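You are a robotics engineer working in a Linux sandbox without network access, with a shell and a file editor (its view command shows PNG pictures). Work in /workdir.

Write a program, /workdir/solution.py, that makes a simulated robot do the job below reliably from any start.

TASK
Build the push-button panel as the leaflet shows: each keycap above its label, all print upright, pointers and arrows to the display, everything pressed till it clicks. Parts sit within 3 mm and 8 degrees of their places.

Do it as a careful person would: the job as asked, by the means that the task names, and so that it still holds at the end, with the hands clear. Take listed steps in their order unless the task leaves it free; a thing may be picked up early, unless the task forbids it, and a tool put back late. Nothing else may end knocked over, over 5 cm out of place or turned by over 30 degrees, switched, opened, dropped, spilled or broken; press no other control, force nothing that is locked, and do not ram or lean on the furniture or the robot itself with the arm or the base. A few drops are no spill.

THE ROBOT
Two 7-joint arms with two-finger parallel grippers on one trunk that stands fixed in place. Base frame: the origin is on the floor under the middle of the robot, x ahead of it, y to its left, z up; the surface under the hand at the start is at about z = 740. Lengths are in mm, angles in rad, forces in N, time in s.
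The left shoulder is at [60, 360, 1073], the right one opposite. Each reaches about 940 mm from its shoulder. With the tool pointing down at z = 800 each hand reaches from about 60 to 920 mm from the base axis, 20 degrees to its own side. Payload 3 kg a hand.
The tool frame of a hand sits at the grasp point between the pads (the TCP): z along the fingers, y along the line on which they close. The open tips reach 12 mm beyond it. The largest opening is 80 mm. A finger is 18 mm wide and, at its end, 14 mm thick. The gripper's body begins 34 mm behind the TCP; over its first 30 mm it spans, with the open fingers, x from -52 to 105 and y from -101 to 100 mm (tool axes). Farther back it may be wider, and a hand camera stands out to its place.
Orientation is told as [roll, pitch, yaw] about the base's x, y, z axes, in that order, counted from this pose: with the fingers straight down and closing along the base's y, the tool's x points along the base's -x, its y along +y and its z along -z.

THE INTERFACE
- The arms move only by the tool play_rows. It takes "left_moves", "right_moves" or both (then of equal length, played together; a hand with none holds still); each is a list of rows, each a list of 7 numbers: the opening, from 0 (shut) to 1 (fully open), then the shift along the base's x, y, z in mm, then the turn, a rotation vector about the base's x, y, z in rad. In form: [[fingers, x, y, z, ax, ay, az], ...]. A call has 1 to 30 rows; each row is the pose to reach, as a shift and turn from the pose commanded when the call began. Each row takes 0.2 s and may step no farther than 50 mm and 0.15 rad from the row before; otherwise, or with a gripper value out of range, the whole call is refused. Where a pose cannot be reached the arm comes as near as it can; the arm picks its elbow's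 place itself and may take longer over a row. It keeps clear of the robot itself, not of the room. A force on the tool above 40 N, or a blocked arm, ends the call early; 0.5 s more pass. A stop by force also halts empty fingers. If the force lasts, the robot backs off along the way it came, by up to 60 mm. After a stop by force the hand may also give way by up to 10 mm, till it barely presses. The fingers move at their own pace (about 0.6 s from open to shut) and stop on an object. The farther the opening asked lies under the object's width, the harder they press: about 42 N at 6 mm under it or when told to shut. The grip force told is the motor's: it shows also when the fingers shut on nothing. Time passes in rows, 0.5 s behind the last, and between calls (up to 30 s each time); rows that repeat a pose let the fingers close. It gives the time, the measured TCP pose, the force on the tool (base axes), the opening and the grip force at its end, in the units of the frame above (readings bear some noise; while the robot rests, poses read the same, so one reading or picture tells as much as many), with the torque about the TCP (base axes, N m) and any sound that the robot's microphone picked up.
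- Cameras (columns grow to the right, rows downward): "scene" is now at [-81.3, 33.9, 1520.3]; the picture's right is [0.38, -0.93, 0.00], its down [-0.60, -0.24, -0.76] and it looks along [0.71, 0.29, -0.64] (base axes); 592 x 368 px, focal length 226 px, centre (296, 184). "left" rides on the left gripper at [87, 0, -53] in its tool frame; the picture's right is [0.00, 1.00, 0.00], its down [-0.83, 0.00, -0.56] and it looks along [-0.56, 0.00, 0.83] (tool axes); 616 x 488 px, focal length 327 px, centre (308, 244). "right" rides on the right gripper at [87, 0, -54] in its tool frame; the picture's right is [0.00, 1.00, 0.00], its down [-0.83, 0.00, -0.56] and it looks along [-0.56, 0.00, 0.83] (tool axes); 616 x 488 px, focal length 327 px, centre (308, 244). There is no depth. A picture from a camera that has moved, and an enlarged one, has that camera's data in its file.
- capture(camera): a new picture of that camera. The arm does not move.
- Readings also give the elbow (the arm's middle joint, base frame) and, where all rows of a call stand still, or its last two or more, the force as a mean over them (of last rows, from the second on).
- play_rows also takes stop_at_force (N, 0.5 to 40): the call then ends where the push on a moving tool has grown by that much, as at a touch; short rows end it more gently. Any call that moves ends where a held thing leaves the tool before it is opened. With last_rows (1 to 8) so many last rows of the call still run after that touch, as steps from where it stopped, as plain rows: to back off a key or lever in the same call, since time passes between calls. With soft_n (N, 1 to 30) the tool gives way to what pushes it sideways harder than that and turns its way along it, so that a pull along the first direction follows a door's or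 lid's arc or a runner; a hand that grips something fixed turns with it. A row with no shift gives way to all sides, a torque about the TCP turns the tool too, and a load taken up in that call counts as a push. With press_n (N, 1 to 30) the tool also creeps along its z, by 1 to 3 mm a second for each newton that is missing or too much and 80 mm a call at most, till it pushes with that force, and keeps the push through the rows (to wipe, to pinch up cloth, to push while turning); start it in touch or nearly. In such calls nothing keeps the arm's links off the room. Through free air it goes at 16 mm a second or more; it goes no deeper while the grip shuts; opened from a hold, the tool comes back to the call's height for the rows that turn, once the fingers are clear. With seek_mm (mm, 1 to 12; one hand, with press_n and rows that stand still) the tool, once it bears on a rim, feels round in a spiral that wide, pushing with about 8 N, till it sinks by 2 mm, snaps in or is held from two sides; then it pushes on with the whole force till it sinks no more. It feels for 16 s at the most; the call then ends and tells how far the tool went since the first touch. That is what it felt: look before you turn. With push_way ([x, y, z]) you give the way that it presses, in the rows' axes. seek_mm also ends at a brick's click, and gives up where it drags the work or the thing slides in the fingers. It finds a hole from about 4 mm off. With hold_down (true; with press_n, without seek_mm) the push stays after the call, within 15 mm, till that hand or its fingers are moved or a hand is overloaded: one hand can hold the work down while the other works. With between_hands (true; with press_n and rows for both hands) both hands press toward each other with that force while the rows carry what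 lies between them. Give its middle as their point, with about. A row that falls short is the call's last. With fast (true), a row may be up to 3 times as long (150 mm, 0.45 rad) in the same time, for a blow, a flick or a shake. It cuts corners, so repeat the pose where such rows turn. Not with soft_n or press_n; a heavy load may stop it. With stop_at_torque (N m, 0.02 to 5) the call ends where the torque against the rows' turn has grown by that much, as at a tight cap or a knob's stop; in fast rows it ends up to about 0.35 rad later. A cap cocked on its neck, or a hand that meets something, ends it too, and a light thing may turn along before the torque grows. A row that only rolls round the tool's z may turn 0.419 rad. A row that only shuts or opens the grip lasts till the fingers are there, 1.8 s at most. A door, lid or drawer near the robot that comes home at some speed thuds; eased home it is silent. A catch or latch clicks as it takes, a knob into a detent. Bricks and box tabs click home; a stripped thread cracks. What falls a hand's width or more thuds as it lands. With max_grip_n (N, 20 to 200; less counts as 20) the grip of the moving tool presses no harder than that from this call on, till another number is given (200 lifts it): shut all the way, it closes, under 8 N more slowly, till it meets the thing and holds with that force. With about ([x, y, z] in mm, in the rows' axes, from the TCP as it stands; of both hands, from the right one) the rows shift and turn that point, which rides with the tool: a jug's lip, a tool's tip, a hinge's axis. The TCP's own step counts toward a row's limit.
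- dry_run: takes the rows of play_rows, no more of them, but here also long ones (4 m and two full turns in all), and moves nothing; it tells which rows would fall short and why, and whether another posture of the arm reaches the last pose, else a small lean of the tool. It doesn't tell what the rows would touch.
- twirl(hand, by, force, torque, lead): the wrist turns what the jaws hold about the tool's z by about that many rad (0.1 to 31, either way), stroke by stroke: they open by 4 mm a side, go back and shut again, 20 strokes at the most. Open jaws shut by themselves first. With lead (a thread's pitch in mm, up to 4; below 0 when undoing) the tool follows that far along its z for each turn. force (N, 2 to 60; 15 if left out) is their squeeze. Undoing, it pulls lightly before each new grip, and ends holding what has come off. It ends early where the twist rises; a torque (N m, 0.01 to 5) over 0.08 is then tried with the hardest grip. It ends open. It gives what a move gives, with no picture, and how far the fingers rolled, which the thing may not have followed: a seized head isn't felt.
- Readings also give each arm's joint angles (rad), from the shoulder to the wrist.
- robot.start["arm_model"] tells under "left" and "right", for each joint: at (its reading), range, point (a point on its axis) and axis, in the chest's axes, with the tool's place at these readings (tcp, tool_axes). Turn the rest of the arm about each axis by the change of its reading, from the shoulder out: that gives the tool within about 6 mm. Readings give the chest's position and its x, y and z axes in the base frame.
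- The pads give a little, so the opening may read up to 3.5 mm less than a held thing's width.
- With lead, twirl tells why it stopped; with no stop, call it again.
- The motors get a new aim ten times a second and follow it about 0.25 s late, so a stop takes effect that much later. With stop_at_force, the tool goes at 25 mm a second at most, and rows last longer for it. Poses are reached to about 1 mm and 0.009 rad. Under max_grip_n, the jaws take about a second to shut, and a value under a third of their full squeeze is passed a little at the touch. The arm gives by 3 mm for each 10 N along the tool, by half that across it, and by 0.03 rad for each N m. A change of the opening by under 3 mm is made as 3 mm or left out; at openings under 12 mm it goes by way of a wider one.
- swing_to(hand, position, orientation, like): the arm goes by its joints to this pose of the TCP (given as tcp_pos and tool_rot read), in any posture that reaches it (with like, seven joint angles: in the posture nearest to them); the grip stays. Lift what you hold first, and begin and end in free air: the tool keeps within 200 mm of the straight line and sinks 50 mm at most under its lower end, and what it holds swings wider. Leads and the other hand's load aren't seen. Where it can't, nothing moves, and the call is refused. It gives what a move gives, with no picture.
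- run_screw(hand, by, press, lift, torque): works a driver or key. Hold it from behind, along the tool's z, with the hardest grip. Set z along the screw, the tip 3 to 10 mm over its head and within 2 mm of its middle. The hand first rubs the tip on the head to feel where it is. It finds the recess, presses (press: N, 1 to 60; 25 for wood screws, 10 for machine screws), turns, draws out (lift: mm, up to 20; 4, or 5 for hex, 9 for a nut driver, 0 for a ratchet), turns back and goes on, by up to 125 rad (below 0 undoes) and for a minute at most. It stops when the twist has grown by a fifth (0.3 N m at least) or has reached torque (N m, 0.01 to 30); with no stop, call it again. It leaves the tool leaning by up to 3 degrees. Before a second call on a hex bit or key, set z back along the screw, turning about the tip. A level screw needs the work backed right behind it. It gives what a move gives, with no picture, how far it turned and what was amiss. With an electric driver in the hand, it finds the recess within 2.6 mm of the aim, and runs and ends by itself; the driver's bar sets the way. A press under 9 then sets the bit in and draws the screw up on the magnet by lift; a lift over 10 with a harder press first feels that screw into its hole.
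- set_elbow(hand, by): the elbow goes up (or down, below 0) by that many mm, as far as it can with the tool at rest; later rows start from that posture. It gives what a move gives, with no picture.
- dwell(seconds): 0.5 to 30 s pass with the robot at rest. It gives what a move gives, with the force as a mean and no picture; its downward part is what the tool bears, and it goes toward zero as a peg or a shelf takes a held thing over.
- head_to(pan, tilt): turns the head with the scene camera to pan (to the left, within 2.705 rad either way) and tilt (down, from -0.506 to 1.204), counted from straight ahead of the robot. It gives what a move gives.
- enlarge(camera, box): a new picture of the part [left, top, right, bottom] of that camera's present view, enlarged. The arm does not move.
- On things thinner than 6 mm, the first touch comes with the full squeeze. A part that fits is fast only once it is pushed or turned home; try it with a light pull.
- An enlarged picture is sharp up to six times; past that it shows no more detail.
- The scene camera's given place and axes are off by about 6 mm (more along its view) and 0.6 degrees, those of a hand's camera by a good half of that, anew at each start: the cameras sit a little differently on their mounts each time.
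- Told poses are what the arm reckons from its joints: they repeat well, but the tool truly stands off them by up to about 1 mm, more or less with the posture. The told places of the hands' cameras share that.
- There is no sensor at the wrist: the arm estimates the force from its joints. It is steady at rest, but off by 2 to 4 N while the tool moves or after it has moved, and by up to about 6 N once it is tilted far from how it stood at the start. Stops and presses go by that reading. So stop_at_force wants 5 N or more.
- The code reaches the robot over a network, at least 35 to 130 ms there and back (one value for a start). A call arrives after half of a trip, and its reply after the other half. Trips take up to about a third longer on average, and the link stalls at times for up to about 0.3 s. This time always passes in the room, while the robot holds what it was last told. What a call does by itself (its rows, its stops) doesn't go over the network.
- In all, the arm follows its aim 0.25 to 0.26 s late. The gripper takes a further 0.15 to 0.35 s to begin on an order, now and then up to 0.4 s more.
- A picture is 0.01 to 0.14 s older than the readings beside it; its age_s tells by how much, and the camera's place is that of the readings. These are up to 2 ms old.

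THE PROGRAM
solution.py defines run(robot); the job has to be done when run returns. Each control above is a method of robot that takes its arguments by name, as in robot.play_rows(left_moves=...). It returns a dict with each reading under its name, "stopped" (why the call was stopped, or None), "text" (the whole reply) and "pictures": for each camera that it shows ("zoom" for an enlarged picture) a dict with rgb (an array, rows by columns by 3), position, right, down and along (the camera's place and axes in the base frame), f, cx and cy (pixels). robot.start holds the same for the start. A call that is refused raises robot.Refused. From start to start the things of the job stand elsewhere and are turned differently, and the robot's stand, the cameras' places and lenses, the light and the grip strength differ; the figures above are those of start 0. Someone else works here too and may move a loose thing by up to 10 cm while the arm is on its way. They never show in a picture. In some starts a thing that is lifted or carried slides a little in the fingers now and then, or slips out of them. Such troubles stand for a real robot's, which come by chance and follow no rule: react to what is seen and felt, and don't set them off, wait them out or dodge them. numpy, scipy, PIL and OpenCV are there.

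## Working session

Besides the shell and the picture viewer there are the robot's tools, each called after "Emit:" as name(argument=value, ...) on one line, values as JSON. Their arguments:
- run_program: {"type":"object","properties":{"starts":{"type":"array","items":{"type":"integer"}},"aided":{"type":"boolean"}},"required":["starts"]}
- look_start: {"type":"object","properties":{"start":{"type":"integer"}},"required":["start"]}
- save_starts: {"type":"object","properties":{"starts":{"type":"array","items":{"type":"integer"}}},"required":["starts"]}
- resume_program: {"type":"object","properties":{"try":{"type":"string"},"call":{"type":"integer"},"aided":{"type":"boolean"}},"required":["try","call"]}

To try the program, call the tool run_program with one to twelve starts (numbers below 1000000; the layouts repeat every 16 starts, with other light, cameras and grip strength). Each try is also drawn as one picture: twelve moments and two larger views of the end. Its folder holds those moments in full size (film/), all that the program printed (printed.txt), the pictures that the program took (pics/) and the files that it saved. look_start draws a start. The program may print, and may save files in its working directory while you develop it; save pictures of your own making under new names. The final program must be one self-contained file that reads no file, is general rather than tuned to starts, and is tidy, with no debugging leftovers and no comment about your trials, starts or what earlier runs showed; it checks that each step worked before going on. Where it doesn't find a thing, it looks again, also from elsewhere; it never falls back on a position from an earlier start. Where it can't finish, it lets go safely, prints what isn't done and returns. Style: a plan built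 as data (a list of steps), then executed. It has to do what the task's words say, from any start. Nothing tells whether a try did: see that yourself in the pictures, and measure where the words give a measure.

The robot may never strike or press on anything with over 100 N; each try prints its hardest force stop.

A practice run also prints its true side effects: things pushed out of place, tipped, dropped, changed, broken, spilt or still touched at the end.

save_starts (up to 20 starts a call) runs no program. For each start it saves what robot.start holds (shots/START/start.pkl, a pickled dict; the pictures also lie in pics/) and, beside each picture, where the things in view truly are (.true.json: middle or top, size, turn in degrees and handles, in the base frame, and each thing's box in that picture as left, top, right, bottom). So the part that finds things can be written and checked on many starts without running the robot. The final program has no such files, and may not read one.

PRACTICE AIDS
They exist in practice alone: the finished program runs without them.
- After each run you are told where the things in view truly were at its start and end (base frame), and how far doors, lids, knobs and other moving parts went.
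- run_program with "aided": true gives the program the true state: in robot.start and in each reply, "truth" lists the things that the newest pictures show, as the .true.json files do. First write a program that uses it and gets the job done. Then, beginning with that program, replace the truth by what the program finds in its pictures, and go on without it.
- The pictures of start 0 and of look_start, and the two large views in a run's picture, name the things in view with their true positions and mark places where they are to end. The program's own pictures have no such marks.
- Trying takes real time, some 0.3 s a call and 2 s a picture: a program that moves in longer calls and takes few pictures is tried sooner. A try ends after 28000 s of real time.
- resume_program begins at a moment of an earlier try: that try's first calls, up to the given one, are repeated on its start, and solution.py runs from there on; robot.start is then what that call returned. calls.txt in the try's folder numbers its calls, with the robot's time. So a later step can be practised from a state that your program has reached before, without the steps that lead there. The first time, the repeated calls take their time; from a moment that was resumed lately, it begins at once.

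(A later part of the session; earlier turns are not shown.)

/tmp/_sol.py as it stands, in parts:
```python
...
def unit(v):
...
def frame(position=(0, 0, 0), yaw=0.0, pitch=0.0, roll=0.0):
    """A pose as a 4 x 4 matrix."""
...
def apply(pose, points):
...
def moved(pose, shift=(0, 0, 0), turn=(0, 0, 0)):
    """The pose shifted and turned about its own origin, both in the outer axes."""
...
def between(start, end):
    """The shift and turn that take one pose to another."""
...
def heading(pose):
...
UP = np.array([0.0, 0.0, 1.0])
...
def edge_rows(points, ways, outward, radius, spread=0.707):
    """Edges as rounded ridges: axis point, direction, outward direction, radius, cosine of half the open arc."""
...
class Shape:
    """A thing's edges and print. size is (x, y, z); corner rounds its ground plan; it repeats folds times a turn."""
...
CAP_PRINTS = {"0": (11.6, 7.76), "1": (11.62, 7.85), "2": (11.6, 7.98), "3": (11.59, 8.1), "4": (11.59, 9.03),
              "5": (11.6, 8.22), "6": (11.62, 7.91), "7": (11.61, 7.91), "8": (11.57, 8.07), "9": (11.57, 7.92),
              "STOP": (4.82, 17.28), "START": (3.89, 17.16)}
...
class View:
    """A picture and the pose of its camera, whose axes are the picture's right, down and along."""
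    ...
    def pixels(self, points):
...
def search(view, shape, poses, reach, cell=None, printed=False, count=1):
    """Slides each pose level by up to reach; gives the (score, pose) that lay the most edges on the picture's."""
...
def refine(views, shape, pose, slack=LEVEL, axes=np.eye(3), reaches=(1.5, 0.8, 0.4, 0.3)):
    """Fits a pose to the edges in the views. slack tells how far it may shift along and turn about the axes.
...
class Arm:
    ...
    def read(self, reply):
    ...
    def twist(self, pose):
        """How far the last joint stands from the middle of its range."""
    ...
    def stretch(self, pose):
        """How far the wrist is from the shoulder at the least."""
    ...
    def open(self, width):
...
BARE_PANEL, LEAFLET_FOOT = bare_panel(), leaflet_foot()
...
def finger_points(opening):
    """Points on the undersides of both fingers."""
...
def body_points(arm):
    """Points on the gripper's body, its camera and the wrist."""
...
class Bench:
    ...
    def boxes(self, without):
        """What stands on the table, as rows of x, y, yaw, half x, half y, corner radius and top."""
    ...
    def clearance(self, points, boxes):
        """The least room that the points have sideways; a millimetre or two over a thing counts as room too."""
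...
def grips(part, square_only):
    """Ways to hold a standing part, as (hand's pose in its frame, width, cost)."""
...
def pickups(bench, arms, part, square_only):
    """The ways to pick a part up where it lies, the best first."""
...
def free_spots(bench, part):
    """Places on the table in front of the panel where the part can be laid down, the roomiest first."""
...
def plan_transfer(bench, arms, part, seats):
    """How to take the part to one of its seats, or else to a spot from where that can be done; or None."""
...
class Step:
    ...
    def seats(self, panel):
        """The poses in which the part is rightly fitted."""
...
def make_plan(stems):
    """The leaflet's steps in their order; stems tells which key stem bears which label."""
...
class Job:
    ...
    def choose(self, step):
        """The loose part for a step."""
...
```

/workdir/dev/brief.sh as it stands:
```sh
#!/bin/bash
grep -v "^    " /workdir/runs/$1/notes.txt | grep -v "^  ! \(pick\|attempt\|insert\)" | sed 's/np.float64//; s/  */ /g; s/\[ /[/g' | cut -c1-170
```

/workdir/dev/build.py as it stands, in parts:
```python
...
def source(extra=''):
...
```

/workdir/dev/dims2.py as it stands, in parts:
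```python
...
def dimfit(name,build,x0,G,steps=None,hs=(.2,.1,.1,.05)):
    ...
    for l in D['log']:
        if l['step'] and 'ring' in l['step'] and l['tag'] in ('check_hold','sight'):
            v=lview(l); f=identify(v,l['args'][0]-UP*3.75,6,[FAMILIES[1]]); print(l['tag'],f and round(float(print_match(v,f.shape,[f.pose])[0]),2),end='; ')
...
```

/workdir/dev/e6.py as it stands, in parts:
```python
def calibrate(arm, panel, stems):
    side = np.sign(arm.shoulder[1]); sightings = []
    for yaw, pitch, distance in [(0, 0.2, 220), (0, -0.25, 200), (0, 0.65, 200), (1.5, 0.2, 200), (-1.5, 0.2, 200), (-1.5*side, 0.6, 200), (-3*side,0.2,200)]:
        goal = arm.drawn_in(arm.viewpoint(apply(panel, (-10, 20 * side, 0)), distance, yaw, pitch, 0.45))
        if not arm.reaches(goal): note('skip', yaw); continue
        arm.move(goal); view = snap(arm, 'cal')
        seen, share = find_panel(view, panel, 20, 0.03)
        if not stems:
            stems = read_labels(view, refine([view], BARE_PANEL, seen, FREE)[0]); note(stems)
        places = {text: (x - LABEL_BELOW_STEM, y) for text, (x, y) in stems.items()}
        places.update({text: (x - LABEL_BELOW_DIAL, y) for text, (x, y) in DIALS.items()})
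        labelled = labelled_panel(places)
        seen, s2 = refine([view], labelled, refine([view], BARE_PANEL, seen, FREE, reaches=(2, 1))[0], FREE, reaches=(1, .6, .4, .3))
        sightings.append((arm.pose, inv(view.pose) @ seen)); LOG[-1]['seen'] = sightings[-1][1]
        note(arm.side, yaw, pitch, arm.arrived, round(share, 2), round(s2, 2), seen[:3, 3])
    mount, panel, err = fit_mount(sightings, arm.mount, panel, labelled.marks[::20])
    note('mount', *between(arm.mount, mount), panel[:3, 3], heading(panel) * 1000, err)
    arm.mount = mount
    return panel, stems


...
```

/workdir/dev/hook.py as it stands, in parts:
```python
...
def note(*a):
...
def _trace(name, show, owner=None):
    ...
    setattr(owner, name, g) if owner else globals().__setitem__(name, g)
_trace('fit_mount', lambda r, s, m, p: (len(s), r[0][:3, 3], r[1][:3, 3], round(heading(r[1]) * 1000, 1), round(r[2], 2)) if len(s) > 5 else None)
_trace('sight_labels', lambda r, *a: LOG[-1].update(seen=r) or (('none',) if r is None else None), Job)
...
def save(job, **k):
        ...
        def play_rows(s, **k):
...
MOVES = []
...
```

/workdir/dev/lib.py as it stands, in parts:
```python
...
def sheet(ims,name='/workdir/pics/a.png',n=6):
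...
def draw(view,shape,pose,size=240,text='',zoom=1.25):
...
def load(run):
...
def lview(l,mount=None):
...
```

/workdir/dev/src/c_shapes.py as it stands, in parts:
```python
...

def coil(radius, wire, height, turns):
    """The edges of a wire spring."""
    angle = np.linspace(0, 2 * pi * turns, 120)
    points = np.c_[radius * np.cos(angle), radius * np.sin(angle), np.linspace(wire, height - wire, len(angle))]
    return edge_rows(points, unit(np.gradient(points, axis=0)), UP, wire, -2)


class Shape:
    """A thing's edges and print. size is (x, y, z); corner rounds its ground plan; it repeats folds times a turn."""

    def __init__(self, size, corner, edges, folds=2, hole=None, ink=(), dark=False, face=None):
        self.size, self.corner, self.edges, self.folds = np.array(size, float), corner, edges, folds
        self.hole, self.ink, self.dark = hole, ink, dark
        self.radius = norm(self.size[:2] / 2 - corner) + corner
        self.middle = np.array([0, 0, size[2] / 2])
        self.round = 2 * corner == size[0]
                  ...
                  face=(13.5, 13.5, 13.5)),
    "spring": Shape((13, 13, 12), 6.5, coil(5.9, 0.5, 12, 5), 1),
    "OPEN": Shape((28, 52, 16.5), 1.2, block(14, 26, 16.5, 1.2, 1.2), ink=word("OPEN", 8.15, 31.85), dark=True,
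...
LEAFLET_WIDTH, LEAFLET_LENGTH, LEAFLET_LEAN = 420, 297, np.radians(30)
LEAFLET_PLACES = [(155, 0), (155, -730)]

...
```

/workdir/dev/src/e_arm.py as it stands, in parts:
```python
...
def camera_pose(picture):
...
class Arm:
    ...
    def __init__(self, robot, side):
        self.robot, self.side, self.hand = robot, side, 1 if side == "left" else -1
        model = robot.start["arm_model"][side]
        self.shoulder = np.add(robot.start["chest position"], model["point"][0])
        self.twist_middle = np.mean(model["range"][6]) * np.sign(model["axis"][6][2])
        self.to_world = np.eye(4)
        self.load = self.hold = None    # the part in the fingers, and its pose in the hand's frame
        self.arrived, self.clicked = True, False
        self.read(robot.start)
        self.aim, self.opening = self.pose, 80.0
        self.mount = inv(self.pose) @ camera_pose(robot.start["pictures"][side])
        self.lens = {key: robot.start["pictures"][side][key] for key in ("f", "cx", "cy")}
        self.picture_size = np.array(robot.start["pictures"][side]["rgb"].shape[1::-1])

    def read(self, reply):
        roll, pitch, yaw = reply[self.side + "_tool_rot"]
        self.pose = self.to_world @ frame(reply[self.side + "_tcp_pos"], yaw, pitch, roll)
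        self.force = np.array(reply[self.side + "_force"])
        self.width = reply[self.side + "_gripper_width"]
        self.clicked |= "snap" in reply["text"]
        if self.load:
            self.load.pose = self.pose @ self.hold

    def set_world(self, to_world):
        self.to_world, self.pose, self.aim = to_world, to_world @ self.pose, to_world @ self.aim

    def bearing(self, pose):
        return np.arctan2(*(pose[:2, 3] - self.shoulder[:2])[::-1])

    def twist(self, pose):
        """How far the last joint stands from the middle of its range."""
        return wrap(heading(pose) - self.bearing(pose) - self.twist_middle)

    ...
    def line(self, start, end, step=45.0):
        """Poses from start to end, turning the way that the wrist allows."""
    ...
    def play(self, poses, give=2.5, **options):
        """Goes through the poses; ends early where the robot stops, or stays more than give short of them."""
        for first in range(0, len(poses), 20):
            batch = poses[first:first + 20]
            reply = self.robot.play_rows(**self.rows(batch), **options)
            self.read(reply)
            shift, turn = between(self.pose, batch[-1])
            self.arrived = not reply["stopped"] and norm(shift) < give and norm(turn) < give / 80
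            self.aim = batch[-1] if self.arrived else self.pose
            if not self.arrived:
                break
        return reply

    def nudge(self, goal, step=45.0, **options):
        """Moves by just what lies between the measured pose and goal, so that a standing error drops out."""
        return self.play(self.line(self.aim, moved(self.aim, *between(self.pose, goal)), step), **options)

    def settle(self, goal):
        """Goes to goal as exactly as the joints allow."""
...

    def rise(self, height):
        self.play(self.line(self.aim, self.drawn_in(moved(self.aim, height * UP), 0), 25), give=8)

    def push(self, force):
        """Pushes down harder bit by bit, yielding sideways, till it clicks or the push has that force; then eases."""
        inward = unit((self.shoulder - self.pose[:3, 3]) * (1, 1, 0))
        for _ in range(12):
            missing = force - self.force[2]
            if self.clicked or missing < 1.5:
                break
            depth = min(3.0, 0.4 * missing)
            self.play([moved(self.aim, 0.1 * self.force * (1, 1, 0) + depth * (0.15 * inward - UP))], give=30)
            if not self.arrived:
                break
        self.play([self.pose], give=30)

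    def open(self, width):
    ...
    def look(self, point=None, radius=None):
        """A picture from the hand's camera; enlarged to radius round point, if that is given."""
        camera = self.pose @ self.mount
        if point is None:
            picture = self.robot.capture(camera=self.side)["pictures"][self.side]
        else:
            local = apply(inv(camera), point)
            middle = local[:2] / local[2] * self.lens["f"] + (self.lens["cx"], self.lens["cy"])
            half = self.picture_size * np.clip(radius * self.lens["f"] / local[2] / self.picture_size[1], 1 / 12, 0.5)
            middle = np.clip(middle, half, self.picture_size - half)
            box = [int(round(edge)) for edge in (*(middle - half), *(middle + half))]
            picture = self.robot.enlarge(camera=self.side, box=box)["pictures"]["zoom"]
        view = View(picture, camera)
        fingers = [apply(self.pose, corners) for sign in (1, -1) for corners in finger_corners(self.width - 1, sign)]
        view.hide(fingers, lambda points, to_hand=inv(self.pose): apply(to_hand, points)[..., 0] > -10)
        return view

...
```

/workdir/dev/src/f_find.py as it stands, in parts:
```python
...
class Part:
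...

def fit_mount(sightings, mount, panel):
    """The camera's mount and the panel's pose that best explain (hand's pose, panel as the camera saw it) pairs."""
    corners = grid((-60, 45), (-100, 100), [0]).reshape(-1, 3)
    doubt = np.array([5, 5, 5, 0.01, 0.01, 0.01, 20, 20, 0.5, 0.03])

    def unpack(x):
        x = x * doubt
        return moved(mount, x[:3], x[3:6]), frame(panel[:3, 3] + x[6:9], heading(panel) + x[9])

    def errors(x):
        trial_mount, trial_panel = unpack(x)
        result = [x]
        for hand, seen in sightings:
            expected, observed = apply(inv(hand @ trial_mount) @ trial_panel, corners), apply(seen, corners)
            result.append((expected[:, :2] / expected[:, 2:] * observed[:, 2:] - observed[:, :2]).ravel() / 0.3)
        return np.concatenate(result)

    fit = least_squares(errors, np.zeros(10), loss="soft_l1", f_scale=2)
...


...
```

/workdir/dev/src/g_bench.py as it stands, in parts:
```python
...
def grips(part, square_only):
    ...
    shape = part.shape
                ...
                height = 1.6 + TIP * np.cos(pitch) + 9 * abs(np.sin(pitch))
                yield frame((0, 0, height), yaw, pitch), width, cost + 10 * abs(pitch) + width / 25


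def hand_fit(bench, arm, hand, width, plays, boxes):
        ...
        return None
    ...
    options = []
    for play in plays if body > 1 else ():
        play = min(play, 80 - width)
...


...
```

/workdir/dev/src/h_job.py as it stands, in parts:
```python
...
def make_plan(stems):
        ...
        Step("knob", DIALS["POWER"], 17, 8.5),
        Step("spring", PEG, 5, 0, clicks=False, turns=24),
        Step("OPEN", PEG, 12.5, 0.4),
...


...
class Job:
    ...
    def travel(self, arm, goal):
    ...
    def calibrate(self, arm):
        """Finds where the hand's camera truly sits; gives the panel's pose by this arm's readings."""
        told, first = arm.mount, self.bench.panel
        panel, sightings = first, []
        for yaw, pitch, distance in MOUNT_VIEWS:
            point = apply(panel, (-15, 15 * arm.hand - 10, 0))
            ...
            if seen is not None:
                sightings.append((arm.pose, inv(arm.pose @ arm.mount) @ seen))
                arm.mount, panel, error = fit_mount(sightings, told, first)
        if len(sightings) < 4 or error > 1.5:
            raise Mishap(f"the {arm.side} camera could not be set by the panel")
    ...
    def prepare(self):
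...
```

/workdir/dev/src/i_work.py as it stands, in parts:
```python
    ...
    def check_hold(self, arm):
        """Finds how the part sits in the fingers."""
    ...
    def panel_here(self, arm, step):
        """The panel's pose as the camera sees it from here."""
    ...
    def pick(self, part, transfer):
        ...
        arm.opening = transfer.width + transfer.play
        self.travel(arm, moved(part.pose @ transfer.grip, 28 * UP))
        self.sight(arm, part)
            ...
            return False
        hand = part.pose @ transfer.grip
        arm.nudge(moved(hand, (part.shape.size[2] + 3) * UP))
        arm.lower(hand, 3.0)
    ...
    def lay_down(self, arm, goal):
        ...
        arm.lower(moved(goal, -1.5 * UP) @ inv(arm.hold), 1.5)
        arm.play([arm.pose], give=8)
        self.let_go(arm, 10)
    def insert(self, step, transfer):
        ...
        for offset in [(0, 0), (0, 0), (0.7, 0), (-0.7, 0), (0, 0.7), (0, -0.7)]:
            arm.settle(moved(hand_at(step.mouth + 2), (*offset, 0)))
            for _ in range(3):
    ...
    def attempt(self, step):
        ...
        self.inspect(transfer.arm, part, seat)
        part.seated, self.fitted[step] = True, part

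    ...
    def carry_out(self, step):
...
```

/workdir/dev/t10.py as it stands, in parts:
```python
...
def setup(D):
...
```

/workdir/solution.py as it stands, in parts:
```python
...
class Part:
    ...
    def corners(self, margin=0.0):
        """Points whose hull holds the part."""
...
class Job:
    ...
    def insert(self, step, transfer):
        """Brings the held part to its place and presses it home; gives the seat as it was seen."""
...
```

```bash
cd /workdir/dev; cat > t19.py <<'E'
from dims2 import *
def coil2(R,w,z0,z1,turns=5,hand=1):
    a=np.arange(turns*12+1)*pi/6*hand; c=np.c_[R*np.cos(a),R*np.sin(a),np.linspace(z0,z1,len(a))]; d=np.diff(c,axis=0)
    return np.concatenate([edge_rows(c[:-1]+t*d,unit(d),UP,w,-2) for t in (.3,.7)])
D=load('013_start1'); L=[l for l in D['log'] if l['step']=='spring' and l['tag'] in('sight','check_hold')][:3]
L+=[l for r in ('013_start1','013_start2','012') for D2 in [load(r)] for p in D2['first'] if p[0]=='spring' for l in D2['log'] if l['tag']=='scan' and l['args'] and not l['step'] and norm(l['args'][0]-p[1][:3,3])<10 and not l.update(part=p)]
ims=[]; G=[]
for l in L:
    v=lview(l); res=[]
    for hand in (1,-1):
      for turns in (4,5,6):
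        s=Shape((13,13,12),6.5,coil2(6,.5,.5,11.5,turns,hand),1)
        for sc,p in search(v,s,[frame(l['part'][1][:3,3],y) for y in np.arange(0,2*pi,.1)],4,count=2):
            q,sh=refine([v],s,p,(3,3,.3,.003,.003,.2),reaches=(.5,.3,.3)); res.append((round(sc,2),round(sh,2),hand,turns,q,s))
    res.sort(key=lambda r:-r[0]); print([r[:4] for r in res[:5]],res[0][4][:3,3]-l['part'][1][:3,3]); ims.append(draw(v,res[0][5],res[0][4],375)); G.append([v,res[0][4],(3,3,.3,.003,.003,.2)])
sheet(ims,n=3)
dimfit('spring',lambda x:Shape((13,13,12),6.5,coil2(x[0],x[1],6-x[2],6+x[2],res[0][3],res[0][2]),1),[6,.5,5.5],G[:3],hs=(.1,.05,.05))
E
python t19.py; cat > t11.py <<'E'
from t10 import *
D=load('013_start2'); job=setup(D); b=job.bench; plan=make_plan(job.stems); print(b.leaflets)
part=[p for p in b.parts if p.pose[0,3]>920][0]; a=job.arms[0]; boxes=b.boxes(part)
for yaw in (0,pi):
  for pitch in (-.6,-.45,-.3,.3,.45,.6):
    h=frame(part.pose[:3,3]+UP*(1.6+12*np.cos(pitch)+9*abs(np.sin(pitch))),yaw,pitch)
    print(round(yaw),pitch,a.stretch(h).round(),a.twist(h).round(2),b.clearance(apply(h,body_points(a)),boxes),b.clearance(apply(h,finger_points(36)),boxes))
E
python t11.py
```

```text
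[(np.float32(0.36), np.float64(0.82), 1, 4), (np.float32(0.35), np.float64(0.83), 1, 4), (np.float32(0.34), np.float64(0.82), 1, 6), (np.float32(0.34), np.float64(0.81), -1, 6), (np.float32(0.34), np.float64(0.84), -1, 6)] [-0.65  1.82 -0.  ]
[(np.float32(0.18), np.float64(0.76), 1, 4), (np.float32(0.18), np.float64(0.76), 1, 4), (np.float32(0.18), np.float64(0.79), 1, 5), (np.float32(0.18), np.float64(0.79), 1, 5), (np.float32(0.17), np.float64(0.73), 1, 6)] [ 2.23  3.21 -0.01]
[(np.float32(0.22), np.float64(0.85), 1, 4), (np.float32(0.22), np.float64(0.8), 1, 4), (np.float32(0.21), np.float64(0.77), 1, 5), (np.float32(0.21), np.float64(0.8), -1, 4), (np.float32(0.21), np.float64(0.81), -1, 4)] [ 2.07  3.19 -0.01]
[(np.float32(0.41), np.float64(0.76), 1, 4), (np.float32(0.41), np.float64(0.73), 1, 5), (np.float32(0.41), np.float64(0.78), 1, 6), (np.float32(0.41), np.float64(0.79), 1, 6), (np.float32(0.4), np.float64(0.8), 1, 4)] [-0.5  -0.33 -0.  ]
[(np.float32(0.37), np.float64(0.69), 1, 4), (np.float32(0.37), np.float64(0.67), 1, 4), (np.float32(0.37), np.float64(0.68), -1, 4), (np.float32(0.36), np.float64(0.7), 1, 6), (np.float32(0.36), np.float64(0.7), 1, 6)] [-0.11  0.69 -0.  ]
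[(np.float32(0.4), np.float64(0.81), 1, 4), (np.float32(0.4), np.float64(0.84), 1, 4), (np.float32(0.4), np.float64(0.78), 1, 5), (np.float32(0.4), np.float64(0.8), 1, 5), (np.float32(0.4), np.float64(0.83), 1, 6)] [-0.81 -0.8   0.  ]
spring 3 [6.11 0.3  5.75] 0.548 0.53
{(155, 0): array([[  1.  ,   0.01,   0.  , 840.57],
       [ -0.01,   1.  ,  -0.  ,  40.98],
       [ -0.  ,   0.  ,   1.  , 741.25],
       [  0.  ,   0.  ,   0.  ,   1.  ]]), (155, -730): array([[   1.  ,   -0.  ,   -0.  ,  880.37],
       [   0.  ,    1.  ,   -0.  , -681.27],
       [   0.  ,    0.  ,    1.  ,  741.25],
       [   0.  ,    0.  ,    0.  ,    1.  ]])}
0 -0.6 703.0 0.74 -20.873800749207703 6.000000045590241
0 -0.45 716.0 0.74 28.9330818013754 6.000000045590241
0 -0.3 734.0 0.74 35.46646785907615 6.0000000455896725
0 0.3 847.0 0.74 35.825217500310885 6.0000000455896725
0 0.45 881.0 0.74 35.87929877276008 6.000000045590241
0 0.6 914.0 0.74 35.93305667578039 6.000000045590241
3 -0.6 914.0 -2.4 -20.873800749207703 6.000000045590241
3 -0.45 881.0 -2.4 35.91184271760591 6.000000045590241
3 -0.3 847.0 -2.4 35.85974531630637 6.0000000455896725
3 0.3 734.0 -2.4 35.46646785907615 6.0000000455896725
3 0.45 716.0 -2.4 35.37674896590693 6.000000045590241
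3 0.6 703.0 -2.4 35.35740959897453 6.000000045590241
```

View /workdir/pics/a.png

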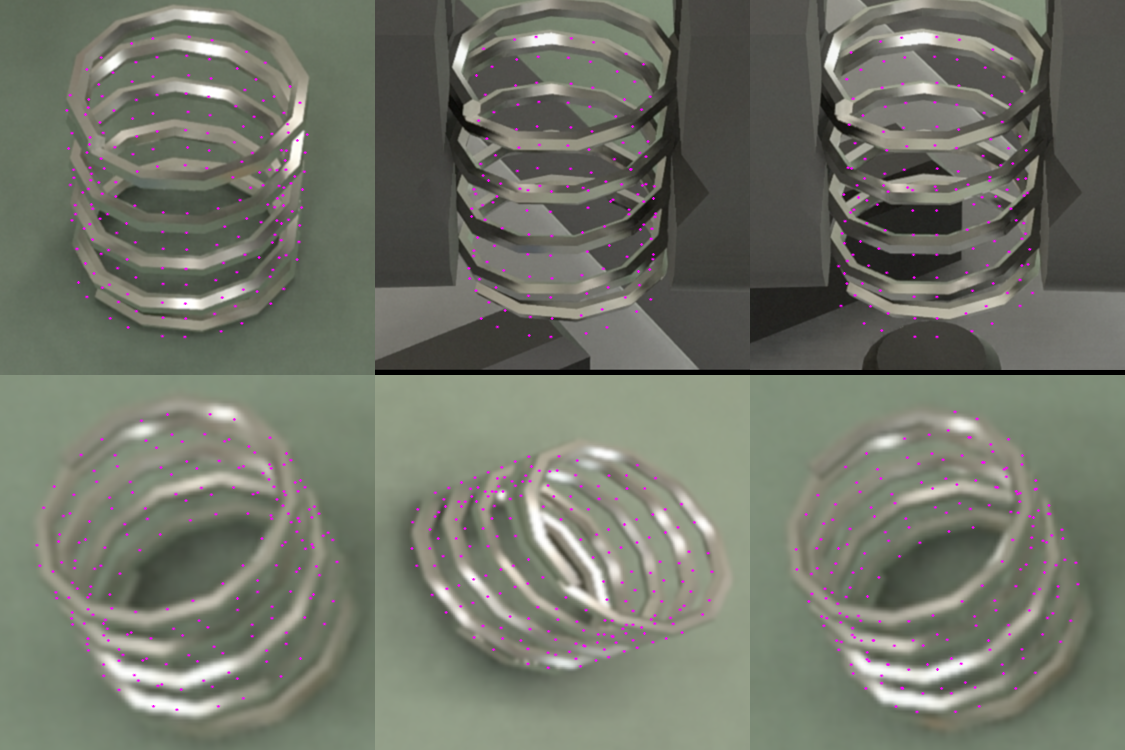

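```bash
cd /workdir/dev; cat > t19.py <<'E'
from dims2 import *
def coil2(R,w,z0,z1,turns=5,e=.5):
    a=np.arange(round(turns*12)+1)*pi/6; c=np.c_[R*np.cos(a),R*np.sin(a),np.interp(a/2/pi,[e,turns-e],[z0,z1])]; d=np.diff(c,axis=0)
    return np.concatenate([edge_rows(c[:-1]+t*d,unit(d),UP,w,-2) for t in (.3,.7)])
D=load('013_start1'); L=[l for l in D['log'] if l['step']=='spring' and l['tag'] in('sight','check_hold')][:3]
ims=[]; G=[]
for l in L:
    v=lview(l); res=[]
    for turns,e in ((5,.5),(5,.75),(5,.25),(5.5,.5),(5.5,.75),(6,1),(4.5,.5)):
        s=Shape((13,13,12),6.5,coil2(6,.5,.5,11.5,turns,e),1)
        for sc,p in search(v,s,[frame(l['part'][1][:3,3],y) for y in np.arange(0,2*pi,.1)],3,cell=.15,count=1):
            q,sh=refine([v],s,p,(3,3,.3,.003,.003,.2),reaches=(.5,.3,.3)); res.append((round(float(sc),2),round(float(sh),2),turns,e,q,s))
    res.sort(key=lambda r:-r[0]); print([r[:4] for r in res[:5]],res[0][4][:3,3]-l['part'][1][:3,3]); ims.append(draw(v,res[0][5],res[0][4],500)); G.append([v,res[0][4],(3,3,.3,.003,.003,.2)])
dimfit('spring',lambda x:Shape((13,13,12),6.5,coil2(x[0],x[1],6-x[2],6+x[2],res[0][2],x[3]),1),[6,.5,5.5,res[0][3]],G[:3],hs=(.1,.05,.05))
D=load('013_start2'); l=[l for l in D['log'] if l['tag']=='scan' and not l['args']][0]; v=lview(l); im=l['pic']['rgb'].copy()
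X=apply(D['leaflets'][155,0],LEAFLET_FOOT.edges[:,:3])
for p in v.pixels(X): cv2.circle(im,tuple(int(a) for a in p),1,(255,0,255),-1)
o=np.zeros((500,1500,3),np.uint8); o[:488,:616]=im[::-1,::-1]; print(D['panel'][:3,3])
cv2.imwrite('../pics/a.png',np.vstack([np.hstack(ims),o])[:,:,::-1])
E
python t19.py
```

```text
[(0.47, 0.88, 5, 0.75), (0.44, 0.91, 4.5, 0.5), (0.35, 0.86, 5, 0.5), (0.35, 0.87, 5.5, 0.5), (0.34, 0.88, 5.5, 0.75)] [-0.17  0.73  0.02]
[(0.31, 0.96, 5, 0.75), (0.3, 0.94, 4.5, 0.5), (0.2, 0.77, 6, 1), (0.19, 0.74, 5, 0.5), (0.19, 0.75, 5.5, 0.75)] [0.72 1.03 0.02]
[(0.34, 0.94, 5, 0.75), (0.33, 0.93, 4.5, 0.5), (0.21, 0.78, 5, 0.5), (0.21, 0.83, 5.5, 0.75), (0.19, 0.8, 5.5, 0.5)] [0.72 0.95 0.04]
spring 3 [6.05 0.45 5.63 0.74] 0.443 0.404
[715.11  55.18 761.25]
```

View /workdir/pics/a.png

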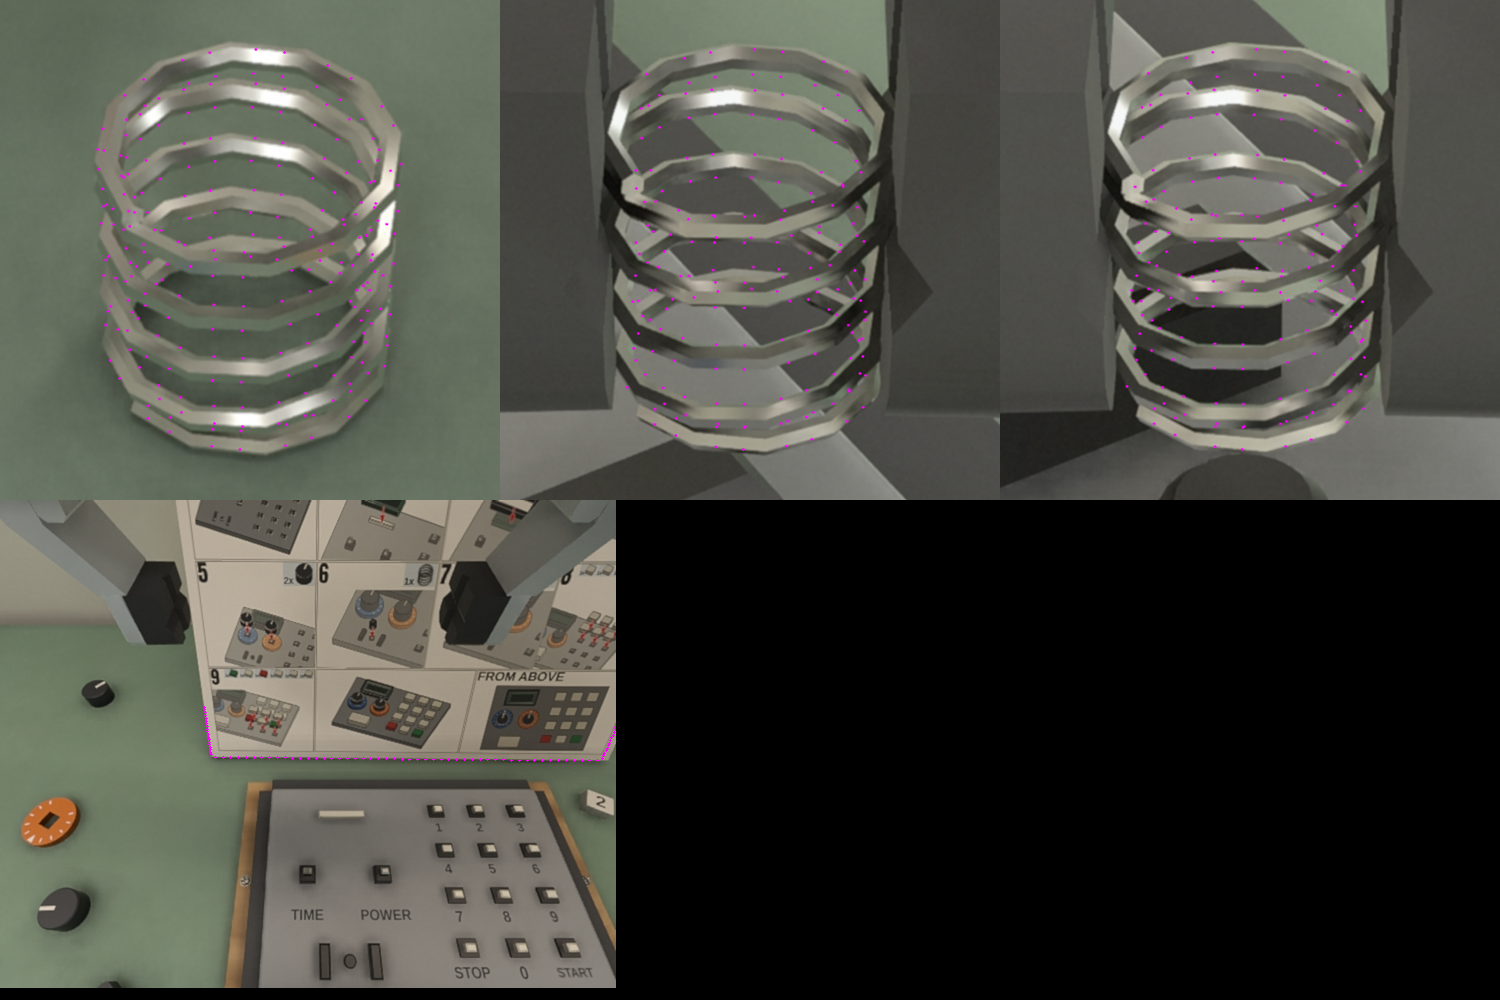

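```bash
cd /workdir/dev; python - <<'E'
p='src/c_shapes.py'; s=open(p).read()
a=s.index('def coil('); b=s.index('class Shape')
s=s[:a]+'''def coil(radius, wire, height, turns):
    """The edges of a wire spring with flat ends."""
    along = np.linspace(0, turns, 12 * turns + 1)
    z = np.interp(along, [0.75, turns - 0.75], [wire, height - wire])
    knots = np.c_[radius * np.cos(2 * pi * along), radius * np.sin(2 * pi * along), z]
    steps = np.diff(knots, axis=0)
    return np.concatenate([edge_rows(knots[:-1] + t * steps, unit(steps), UP, wire, -2) for t in (0.3, 0.7)])


'''+s[b:]
s=s.replace("coil(5.9, 0.5, 12, 5)","coil(6.05, 0.45, 12, 5)").replace("LEAFLET_PLACES = [(155, 0), (155, -730)]","LEAFLET_PLACES = [(145, 0), (155, -730)]")
open(p,'w').write(s)
E
cat >> t11.py <<'E'
for k in range(4):
    d=job.choose(plan[k]); d.pose=plan[k].seats(b.panel)[0]; d.seated=True
O=pickups(b,job.arms,part,False); print(len(O))
for t in O[:5]: print(t.arm.side,np.degrees(Rotation.from_matrix(t.grip[:3,:3]).as_euler('xyz')).round(),t.cost)
print(free_spots(b,part)); boxes=b.boxes(part)
for g,w,c in grips(part,False):
    h=part.pose@g
    if a.stretch(h)<713: print(a.stretch(h).round(),a.stretch(moved(h,40*UP)).round(),a.twist(h).round(2),b.clearance(apply(h,body_points(a)),boxes),b.clearance(apply(h,finger_points(36)),boxes),end=' | ')
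E
python t11.py | tail -n +21
```

```text
left [   0.   34. -135.] 10.032583772725495
left [   0.   34. -150.] 10.254000821916778
left [   0.   34. -120.] 10.509174972531746
left [   0.   43. -150.] 10.7
left [   0.   43. -135.] 10.7
[array([515.5 , -45.59, 741.25]), array([465.11,  54.22, 741.25]), array([515.02,  79.41, 741.25]), array([540.02,  79.51, 741.25]), array([490.02,  79.32, 741.25]), array([565.02,  79.61, 741.25])]
710.0 701.0 -2.83 50.62083724133066 5.999999785674845 | 702.0 692.0 -2.83 53.429026248155196 5.9999997822034175 | 704.0 695.0 -2.57 39.441926430322155 5.999999808703819 | 697.0 686.0 -2.57 40.55157114496831 5.9999998006093165 | 703.0 693.0 -2.31 28.65958436356766 5.999999847876893 | 697.0 685.0 -2.31 28.478374967983825 5.999999835710696 | 706.0 696.0 -2.05 14.735827111909657 5.999999900523562 | 698.0 687.0 -2.05 11.507803648801541 5.999999885115017 | 706.0 695.0 -1.79 3.931268570804548 5.999999945454874 | 
```

```bash
cd /workdir/dev; cat >> t11.py <<'E'
print(); print(plan_transfer(b,job.arms,part,plan[4].seats(b.panel)))
for spot in free_spots(b,part)[:2]:
    goals=[frame(spot,k*pi/4) for k in range(8)]
    for g in goals:
        h=g@O[0].grip; print(a.stretch(h).round(),a.twist(h).round(2),b.clearance(apply(h,body_points(a)),boxes),b.clearance(apply(h,finger_points(40)),boxes))
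E
python t11.py | tail -n 20 | cut -c1-200; ../dev/brief.sh 013_start2 | grep -n "inspect\|==" 
```

```text
       [ 0.  ,  0.  ,  0.  ,  1.  ]]), width=np.float64(30.0), play=12, cost=np.float64(12.18676817339907), goal=array([[ -0.  ,   1.  ,   0.  , 515.5 ],
       [ -1.  ,  -0.  ,   0.  , -45.59],
       [  0.  ,   0.  ,   1.  , 741.25],
       [  0.  ,   0.  ,   0.  ,   1.  ]]), release=10, final=False)
544.0 -0.84 47.24595191794424 6.000000000000114
623.0 -0.06 47.24595191794424 6.000000000000114
661.0 0.73 47.24595159883552 6.000000000000114
632.0 1.51 41.24594995325356 6.000000000000114
556.0 2.3 46.5370846038488 6.000000000000114
484.0 3.08 47.24595028527904 6.000000000000114
463.0 -2.41 47.24595028527904 6.000000000000114
478.0 -1.63 47.24595028527904 6.000000000000114
439.0 -0.92 47.24595028527904 6.000000000000114
517.0 -0.14 47.24595028527904 6.000000000000114
559.0 0.65 47.24595028527904 6.000000000000114
538.0 1.43 47.245951523726035 6.000000000000114
467.0 2.22 59.86400325752479 6.000000000000114
395.0 3.0 85.7154294045817 6.000000000000114
373.0 -2.49 98.18955926115899 6.000000000000114
380.0 -1.71 69.83164922108062 6.000000000000114
8:== display 39
15:inspect [-0.46 -0.17 0.23] [-0.2 0.1 -0. ] 0.34 CLICK
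16:== bezel 39
23:inspect [-0.47 -0.31 -0.11] [-0. -0. -0.1] 0.14 CLICK
24:== blue ring 39
31:inspect [0.87 0.4 0.29] [-0. -0.1 -0.5] 0.24 silent
32:== orange ring 40
39:inspect [-0.33 0.4 0.51] [-0. -0.1 -0.4] 0.31 silent
40:== knob 40
```

```bash
cd /workdir/dev; cat > t11.py <<'E'
from t10 import *
D=load('013_start2'); D['first']=None; job=setup(D); b=job.bench; plan=make_plan(job.stems)
part=[p for p in b.parts if p.pose[0,3]>920][0]; a=job.arms[0]; boxes=b.boxes(part)
print(plan_transfer(b,job.arms,part,plan[4].seats(b.panel)) is None)
for p in b.parts:
    if p.pose[2,3]>750: print(p.name,p.pose[:3,3],p.corners()[:,2].max())
s=plan[4].seats(b.panel)[0]; print(s[:3,3])
for g,w,c in list(grips(part,True))[::15]:
    h=s@g; print(a.stretch(h).round(),a.twist(h).round(2),b.clearance(apply(h,body_points(a)),boxes),b.clearance(apply(h,finger_points(36)),boxes))
E
python t11.py; cd ..; diff runs/013_start2/solution.py <(python - <<'E'
import sys; sys.path.insert(0,'dev'); import build; print(build.source())
E
) | head -40
```

```text
False
orange ring [716.45  86.88 761.72] 769.7863997834816
display [766.41 116.22 761.48] 772.6245001883595
bezel [766.49 116.32 761.1 ] 774.1357129637264
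blue ring [716.44 146.88 761.87] 769.9122093394694
[715.76 146.19 769.75]
607.0 1.1 99.0 5.196210329461223
607.0 1.89 74.00937811416006 1.5943390875825472
607.0 2.68 60.40069594684766 -1.4482716303752419
607.0 -2.82 75.03190621960483 5.196210329461223
607.0 -2.04 60.40918404699489 5.196210329461223
607.0 -1.25 76.84962202542171 1.5943390875825472
607.0 -0.47 60.44875332675657 -1.4482716303752419
607.0 0.32 78.07209626029123 5.196210329461223
170,173c170,175
<     """The edges of a wire spring."""
<     angle = np.linspace(0, 2 * pi * turns, 120)
<     points = np.c_[radius * np.cos(angle), radius * np.sin(angle), np.linspace(wire, height - wire, len(angle))]
<     return edge_rows(points, unit(np.gradient(points, axis=0)), UP, wire, -2)
---
>     """The edges of a wire spring with flat ends."""
>     along = np.linspace(0, turns, 12 * turns + 1)
>     z = np.interp(along, [0.75, turns - 0.75], [wire, height - wire])
>     knots = np.c_[radius * np.cos(2 * pi * along), radius * np.sin(2 * pi * along), z]
>     steps = np.diff(knots, axis=0)
>     return np.concatenate([edge_rows(knots[:-1] + t * steps, unit(steps), UP, wire, -2) for t in (0.3, 0.7)])
257c259
<     "spring": Shape((13, 13, 12), 6.5, coil(5.9, 0.5, 12, 5), 1),
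---
>     "spring": Shape((13, 13, 12), 6.5, coil(6.05, 0.45, 12, 5), 1),
291c293
< LEAFLET_PLACES = [(155, 0), (155, -730)]
---
> LEAFLET_PLACES = [(145, 0), (155, -730)]
1282,1358d1283
< 
< import pickle, sys as _sys, time as _time
< LOG = []
< def note(*a):
<     with open('notes.txt', 'a') as f: print(*a, file=f)
< np.set_printoptions(precision=2, suppress=True, linewidth=200)
< def extra(r):
<     return ' | '.join(l for l in r['text'].split('\n') if not l.startswith(('stop','left_','right_','chest','head','time','left joints','right joints')))
< _View = View.__init__
< def _init(self, picture, pose):
<     _View(self, picture, pose); self.picture = picture
< View.__init__ = _init
< _look = Arm.look
< def _look2(arm, *a):
<     v = _look(arm, *a); fr = _sys._getframe(1)
<     while fr.f_code.co_name.startswith(('<', 'close_view')): fr = fr.f_back
<     LOG.append(dict(tag=fr.f_code.co_name, pic={k: x for k, x in v.picture.items() if k != 'rgb'}, n=len(LOG), side=arm.side, pose=arm.pose.copy(), mount=arm.mount.copy(), width=arm.width, args=a, to_world=arm.to_world, step=STATE.get('step')))
<     return v
< Arm.look = _look2
```

```bash
cd /workdir/dev; python - <<'E'
p='src/e_arm.py'; s=open(p).read()
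s=s.replace('''        self.arrived, self.clicked = True, False
        self.read(robot.start)
        self.aim, self.opening = self.pose, 80.0
        self.mount = inv(self.pose) @ camera_pose(robot.start["pictures"][side])
''','''        self.arrived, self.clicked = True, False
        self.offset = np.zeros(3)       # from the TCP's reading to its place by the camera's reading, which is finer
        self.sag = np.zeros(3)          # from the TCP's aim to that place
        self.read(robot.start)
        self.aim, self.opening = self.pose, 80.0
        self.told_mounts = [inv(self.reading) @ camera_pose(robot.start["pictures"][side])]
        self.set_camera(np.eye(4))
''')
s=s.replace('''        self.pose = self.to_world @ frame(reply[self.side + "_tcp_pos"], yaw, pitch, roll)
''','''        self.reading = frame(reply[self.side + "_tcp_pos"], yaw, pitch, roll)
        self.set_pose(self.to_world @ moved(self.reading, self.offset))
''')
s=s.replace('''        self.clicked |= "snap" in reply["text"]
        if self.load:
            self.load.pose = self.pose @ self.hold
''','''        self.clicked |= "snap" in reply["text"]

    def set_pose(self, pose):
        self.pose = pose
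        if self.load:
            self.load.pose = pose @ self.hold

    def set_camera(self, error):
        """error leads from the camera's told pose to its true one."""
        first = self.told_mounts[0]
        self.error = error
        self.mount = moved(first, *np.mean([between(first, told) for told in self.told_mounts], 0)) @ error
''')
s=s.replace('''            self.aim = batch[-1] if self.arrived else self.pose
''','''            self.aim = batch[-1] if self.arrived else self.to_world @ self.reading
''')
a=s.index('    def nudge('); b=s.index('    def rise(')
s=s[:a]+'''    def move(self, goal, step=45.0, **options):
        """Goes straight to goal, allowing for the standing error that the last pictures showed."""
        self.play(self.line(self.aim, moved(goal, -self.sag), step), **options)

    def lower(self, goal, step=2.0):
        """Goes gently down to goal, or till the hand meets something."""
        self.move(goal, step, give=8, stop_at_force=6)

    def ease(self):
        """Takes the push off the hand."""
        self.play([self.to_world @ self.reading], give=30)

'''+s[b:]
s=s.replace("        self.play([self.pose], give=30)\n","        self.ease()\n")
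s=s.replace('''        camera = self.pose @ self.mount
        if point is None:''','''        if point is None:''').replace("local = apply(inv(camera), point)","local = apply(inv(self.pose @ self.mount), point)")
s=s.replace('''        view = View(picture, camera)
''','''        self.told_mounts.append(inv(self.reading) @ camera_pose(picture))
        view = View(picture, self.to_world @ camera_pose(picture) @ self.error)
        self.set_pose(view.pose @ inv(self.mount))
        self.offset = between(self.reading, inv(self.to_world) @ self.pose)[0]
        self.sag = (self.sag + between(self.aim, self.pose)[0]) / 2
''')
open(p,'w').write(s)

p='src/f_find.py'; s=open(p).read()
s=s.replace('''def fit_mount(sightings, mount, panel):
    """The camera's mount and the panel's pose that best explain (hand's pose, panel as the camera saw it) pairs."""''','''def fit_camera(sightings, panel):
    """The camera's error and the panel's pose that best explain (camera's told pose, panel as it saw it) pairs."""''')
s=s.replace("return moved(mount, x[:3], x[3:6]), frame","return moved(np.eye(4), x[:3], x[3:6]), frame").replace("trial_mount, trial_panel = unpack(x)","error, trial_panel = unpack(x)").replace("for hand, seen in sightings","for told, seen in sightings").replace("inv(hand @ trial_mount)","inv(told @ error)")
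open(p,'w').write(s)

p='src/h_job.py'; s=open(p).read()
s=s.replace('''        told, first = arm.mount, self.bench.panel
        panel, sightings = first, []
''','''        panel, sightings = self.bench.panel, []
''')
s=s.replace('''                sightings.append((arm.pose, inv(arm.pose @ arm.mount) @ seen))
                arm.mount, panel, error = fit_mount(sightings, told, first)
        if len(sightings) < 4 or error > 1.5:''','''                camera = arm.pose @ arm.mount
                sightings.append((camera @ inv(arm.error), inv(camera) @ seen))
                error, panel, scatter = fit_camera(sightings, self.bench.panel)
                arm.set_camera(error)
        if len(sightings) < 4 or scatter > 1.5:''')
s=s.replace("PEG, 5, 0, clicks","PEG, 7, 0, clicks")
open(p,'w').write(s)

p='src/g_bench.py'; s=open(p).read()
s=s.replace("if body > 1 else","if body > 0.5 else").replace("cost + 10 * abs(pitch) + width","cost + 12 * abs(pitch) - 2 * pitch + width")
open(p,'w').write(s)

p='src/i_work.py'; s=open(p).read()
s=s.replace("arm.nudge(","arm.move(").replace("arm.settle(","arm.move(").replace("arm.play([arm.pose], give=8)","arm.ease()")
s=s.replace("self.travel(arm, moved(part.pose @ transfer.grip, 28 * UP))","hand = part.pose @ transfer.grip\n        self.travel(arm, moved(hand, (28 + 90 * max(0, -hand[2, 0] * -1)) * UP))".replace("-hand[2, 0] * -1","hand[2, 0]"))
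s=s.replace("part.seated, self.fitted[step] = True, part","part.pose, part.seated, self.fitted[step] = transfer.goal, True, part")
open(p,'w').write(s)
p='hook.py'; s=open(p).read()
s=s.replace("_trace('fit_mount', lambda r, s, m, p: (len(s), r[0][:3, 3], r[1][:3, 3], round(heading(r[1]) * 1000, 1), round(r[2], 2)) if len(s) > 5 else None)","_trace('fit_camera', lambda r, s, p: (len(s), r[0][:3, 3], r[1][:3, 3], round(heading(r[1]) * 1000, 1), round(r[2], 2)) if len(s) > 6 else None)")
open(p,'w').write(s)
E
grep -n "hand\[2, 0\]" src/i_work.py; python -c "
from lib import *
print(frame(pitch=-.3)[2,0])"
cat > e10.py <<'E'
_insert = Job.insert
TRIED = set()
def _trials(self, step, transfer):
    kind = 'key' if step.part in CAP_PRINTS else step.part.split()[-1]
    if kind in TRIED: return _insert(self, step, transfer)
    TRIED.add(kind); arm, seat = transfer.arm, transfer.goal
    def hand_at(height, off=(0, 0)): return moved(seat, (*off, height - step.depth)) @ inv(arm.hold)
    self.travel(arm, hand_at(30)); self.check_hold(arm)
    for k, r in enumerate([0, 0.8, 0.8, 1.4, 1.4, 2, 2]):
        for how in ('wiggle', 'seek'):
            off = r * np.array([np.cos(2.3 * k), np.sin(2.3 * k)])
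            arm.move(hand_at(step.mouth + 10)); seat = self.panel_here(arm, step) @ inv(self.bench.panel) @ transfer.goal; self.check_hold(arm)
            h = lambda: round(arm.load.pose[2, 3] - seat[2, 3] + step.depth, 1)
            arm.move(hand_at(step.mouth + 2.5, off)); arm.lower(hand_at(step.depth + 1.5, off)); h0 = h(); t0 = MOVES[-1]['t']; text = ''
            if h0 > step.depth + 2.5:
                if how == 'seek':
                    rep = arm.play([arm.aim] * 2, give=30, press_n=7, seek_mm=3); text = rep['text'].split('\n')[-1][-200:] + str(rep['stopped']); arm.aim = arm.to_world @ arm.reading if rep['stopped'] else arm.aim
                    h1 = h(); lat = arm.load.pose[:2, 3] - seat[:2, 3]
                    rep = self.robot.play_rows(**{arm.side + '_moves': [[arm.opening / 80, 0, 0, 14, 0, 0, 0]]}); arm.read(rep); arm.aim = arm.to_world @ arm.reading
                else:
                    top = arm.aim
                    for turn in range(3):
                        a = np.arange(1, 7) * pi / 3; rad = 0.7 * turn + 0.7 + a / 9
                        arm.play([moved(top, (q * np.cos(b), q * np.sin(b), -3.5)) for q, b in zip(rad, a)], give=30); text += f' {h()}'
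                        if h() < h0 - 2: break
                    h1 = h(); lat = arm.load.pose[:2, 3] - seat[:2, 3]; arm.ease(); arm.rise(5)
                note('TRIAL', kind, how, off, 'touch', h0, 'after', h1, lat, round(MOVES[-1]['t'] - t0, 1), text)
            else:
                note('TRIAL', kind, how, off, 'straight in', h0, arm.load.pose[:2, 3] - seat[:2, 3]); arm.rise(10)
    return _insert(self, step, transfer)
Job.insert = _trials
def run(robot):
    job = Job(robot); first = None
    try:
        job.prepare(); first = [(p.name, p.pose) for p in job.bench.parts]; note(len(first), 'parts')
        for step in make_plan(job.stems)[:9]:
            job.carry_out(step)
    except Mishap as e:
        print('not done', e)
    finally:
        save(job, first=first)
E
cd ..; python dev/build.py dev/hook.py dev/e10.py
```

```text
44:        self.travel(arm, moved(hand, (28 + 90 * max(0, hand[2, 0])) * UP))
0.29552020666133955
```

Emit:
run_program(starts=[2])

```text
start 2: the program ran to its end; ended at 1041 s after 1087 calls; force stops 0; side effects: none; picture: runs/015_start2/film.png
truly, at the start (base frame, mm): time dial ring middle [447.0, 369.0, 744.0], turned -128.0 degrees; power dial ring middle [768.0, 387.0, 744.0], turned 65.0 degrees; button spring middle [444.0, 183.0, 746.0], turned 122.0 degrees; seven keycap middle [521.0, 18.0, 746.0], turned 5.0 degrees; start keycap middle [441.0, -74.0, 746.0], turned 79.0 degrees; two keycap middle [784.0, -133.0, 746.0], turned -117.0 degrees; four keycap middle [580.0, -52.0, 746.0], turned 105.0 degrees; nine keycap middle [834.0, -226.0, 746.0], turned -70.0 degrees; zero keycap middle [502.0, -205.0, 746.0], turned -100.0 degrees; stop keycap middle [789.0, -376.0, 746.0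], turned -9.0 degrees; one keycap middle [483.0, -122.0, 746.0], turned 82.0 degrees; six keycap middle [689.0, -201.0, 746.0], turned 150.0 degrees; three keycap middle [462.0, -18.0, 746.0], turned -158.0 degrees; eight keycap middle [545.0, -227.0, 746.0], turned 127.0 degrees; five keycap middle [772.0, -319.0, 746.0], turned -29.0 degrees; pointer knob middle [927.0, 398.0, 749.0], turned -132.0 degrees
truly, at the end (base frame, mm): time dial ring middle [717.0, 146.0, 764.0], turned -90.0 degrees; power dial ring middle [717.0, 86.0, 764.0], turned -90.0 degrees; button spring middle [659.0, 117.0, 766.0], turned 127.0 degrees; seven keycap middle [521.0, 18.0, 746.0], turned 5.0 degrees; start keycap middle [441.0, -74.0, 746.0], turned 79.0 degrees; two keycap middle [784.0, -133.0, 746.0], turned -117.0 degrees; four keycap middle [580.0, -52.0, 746.0], turned 105.0 degrees; nine keycap middle [834.0, -226.0, 746.0], turned -70.0 degrees; zero keycap middle [502.0, -205.0, 746.0], turned -100.0 degrees; stop keycap middle [789.0, -376.0, 746.0], turned -9.0 degrees; one keycap middle [483.0, -122.0, 746.0], turned 82.0 degrees; six keycap middle [689.0, -201.0, 746.0], turned 150.0 degrees; three keycap middle [462.0, -18.0, 746.0], turned -158.0 degrees; eight keycap middle [545.0, -227.0, 746.0], turned 127.0 degrees; five keycap middle [772.0, -319.0, 746.0], turned -29.0 degrees; pointer knob middle [716.0, 146.0, 778.0], turned -91.0 degrees
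not done the OPEN could not be fitted
```

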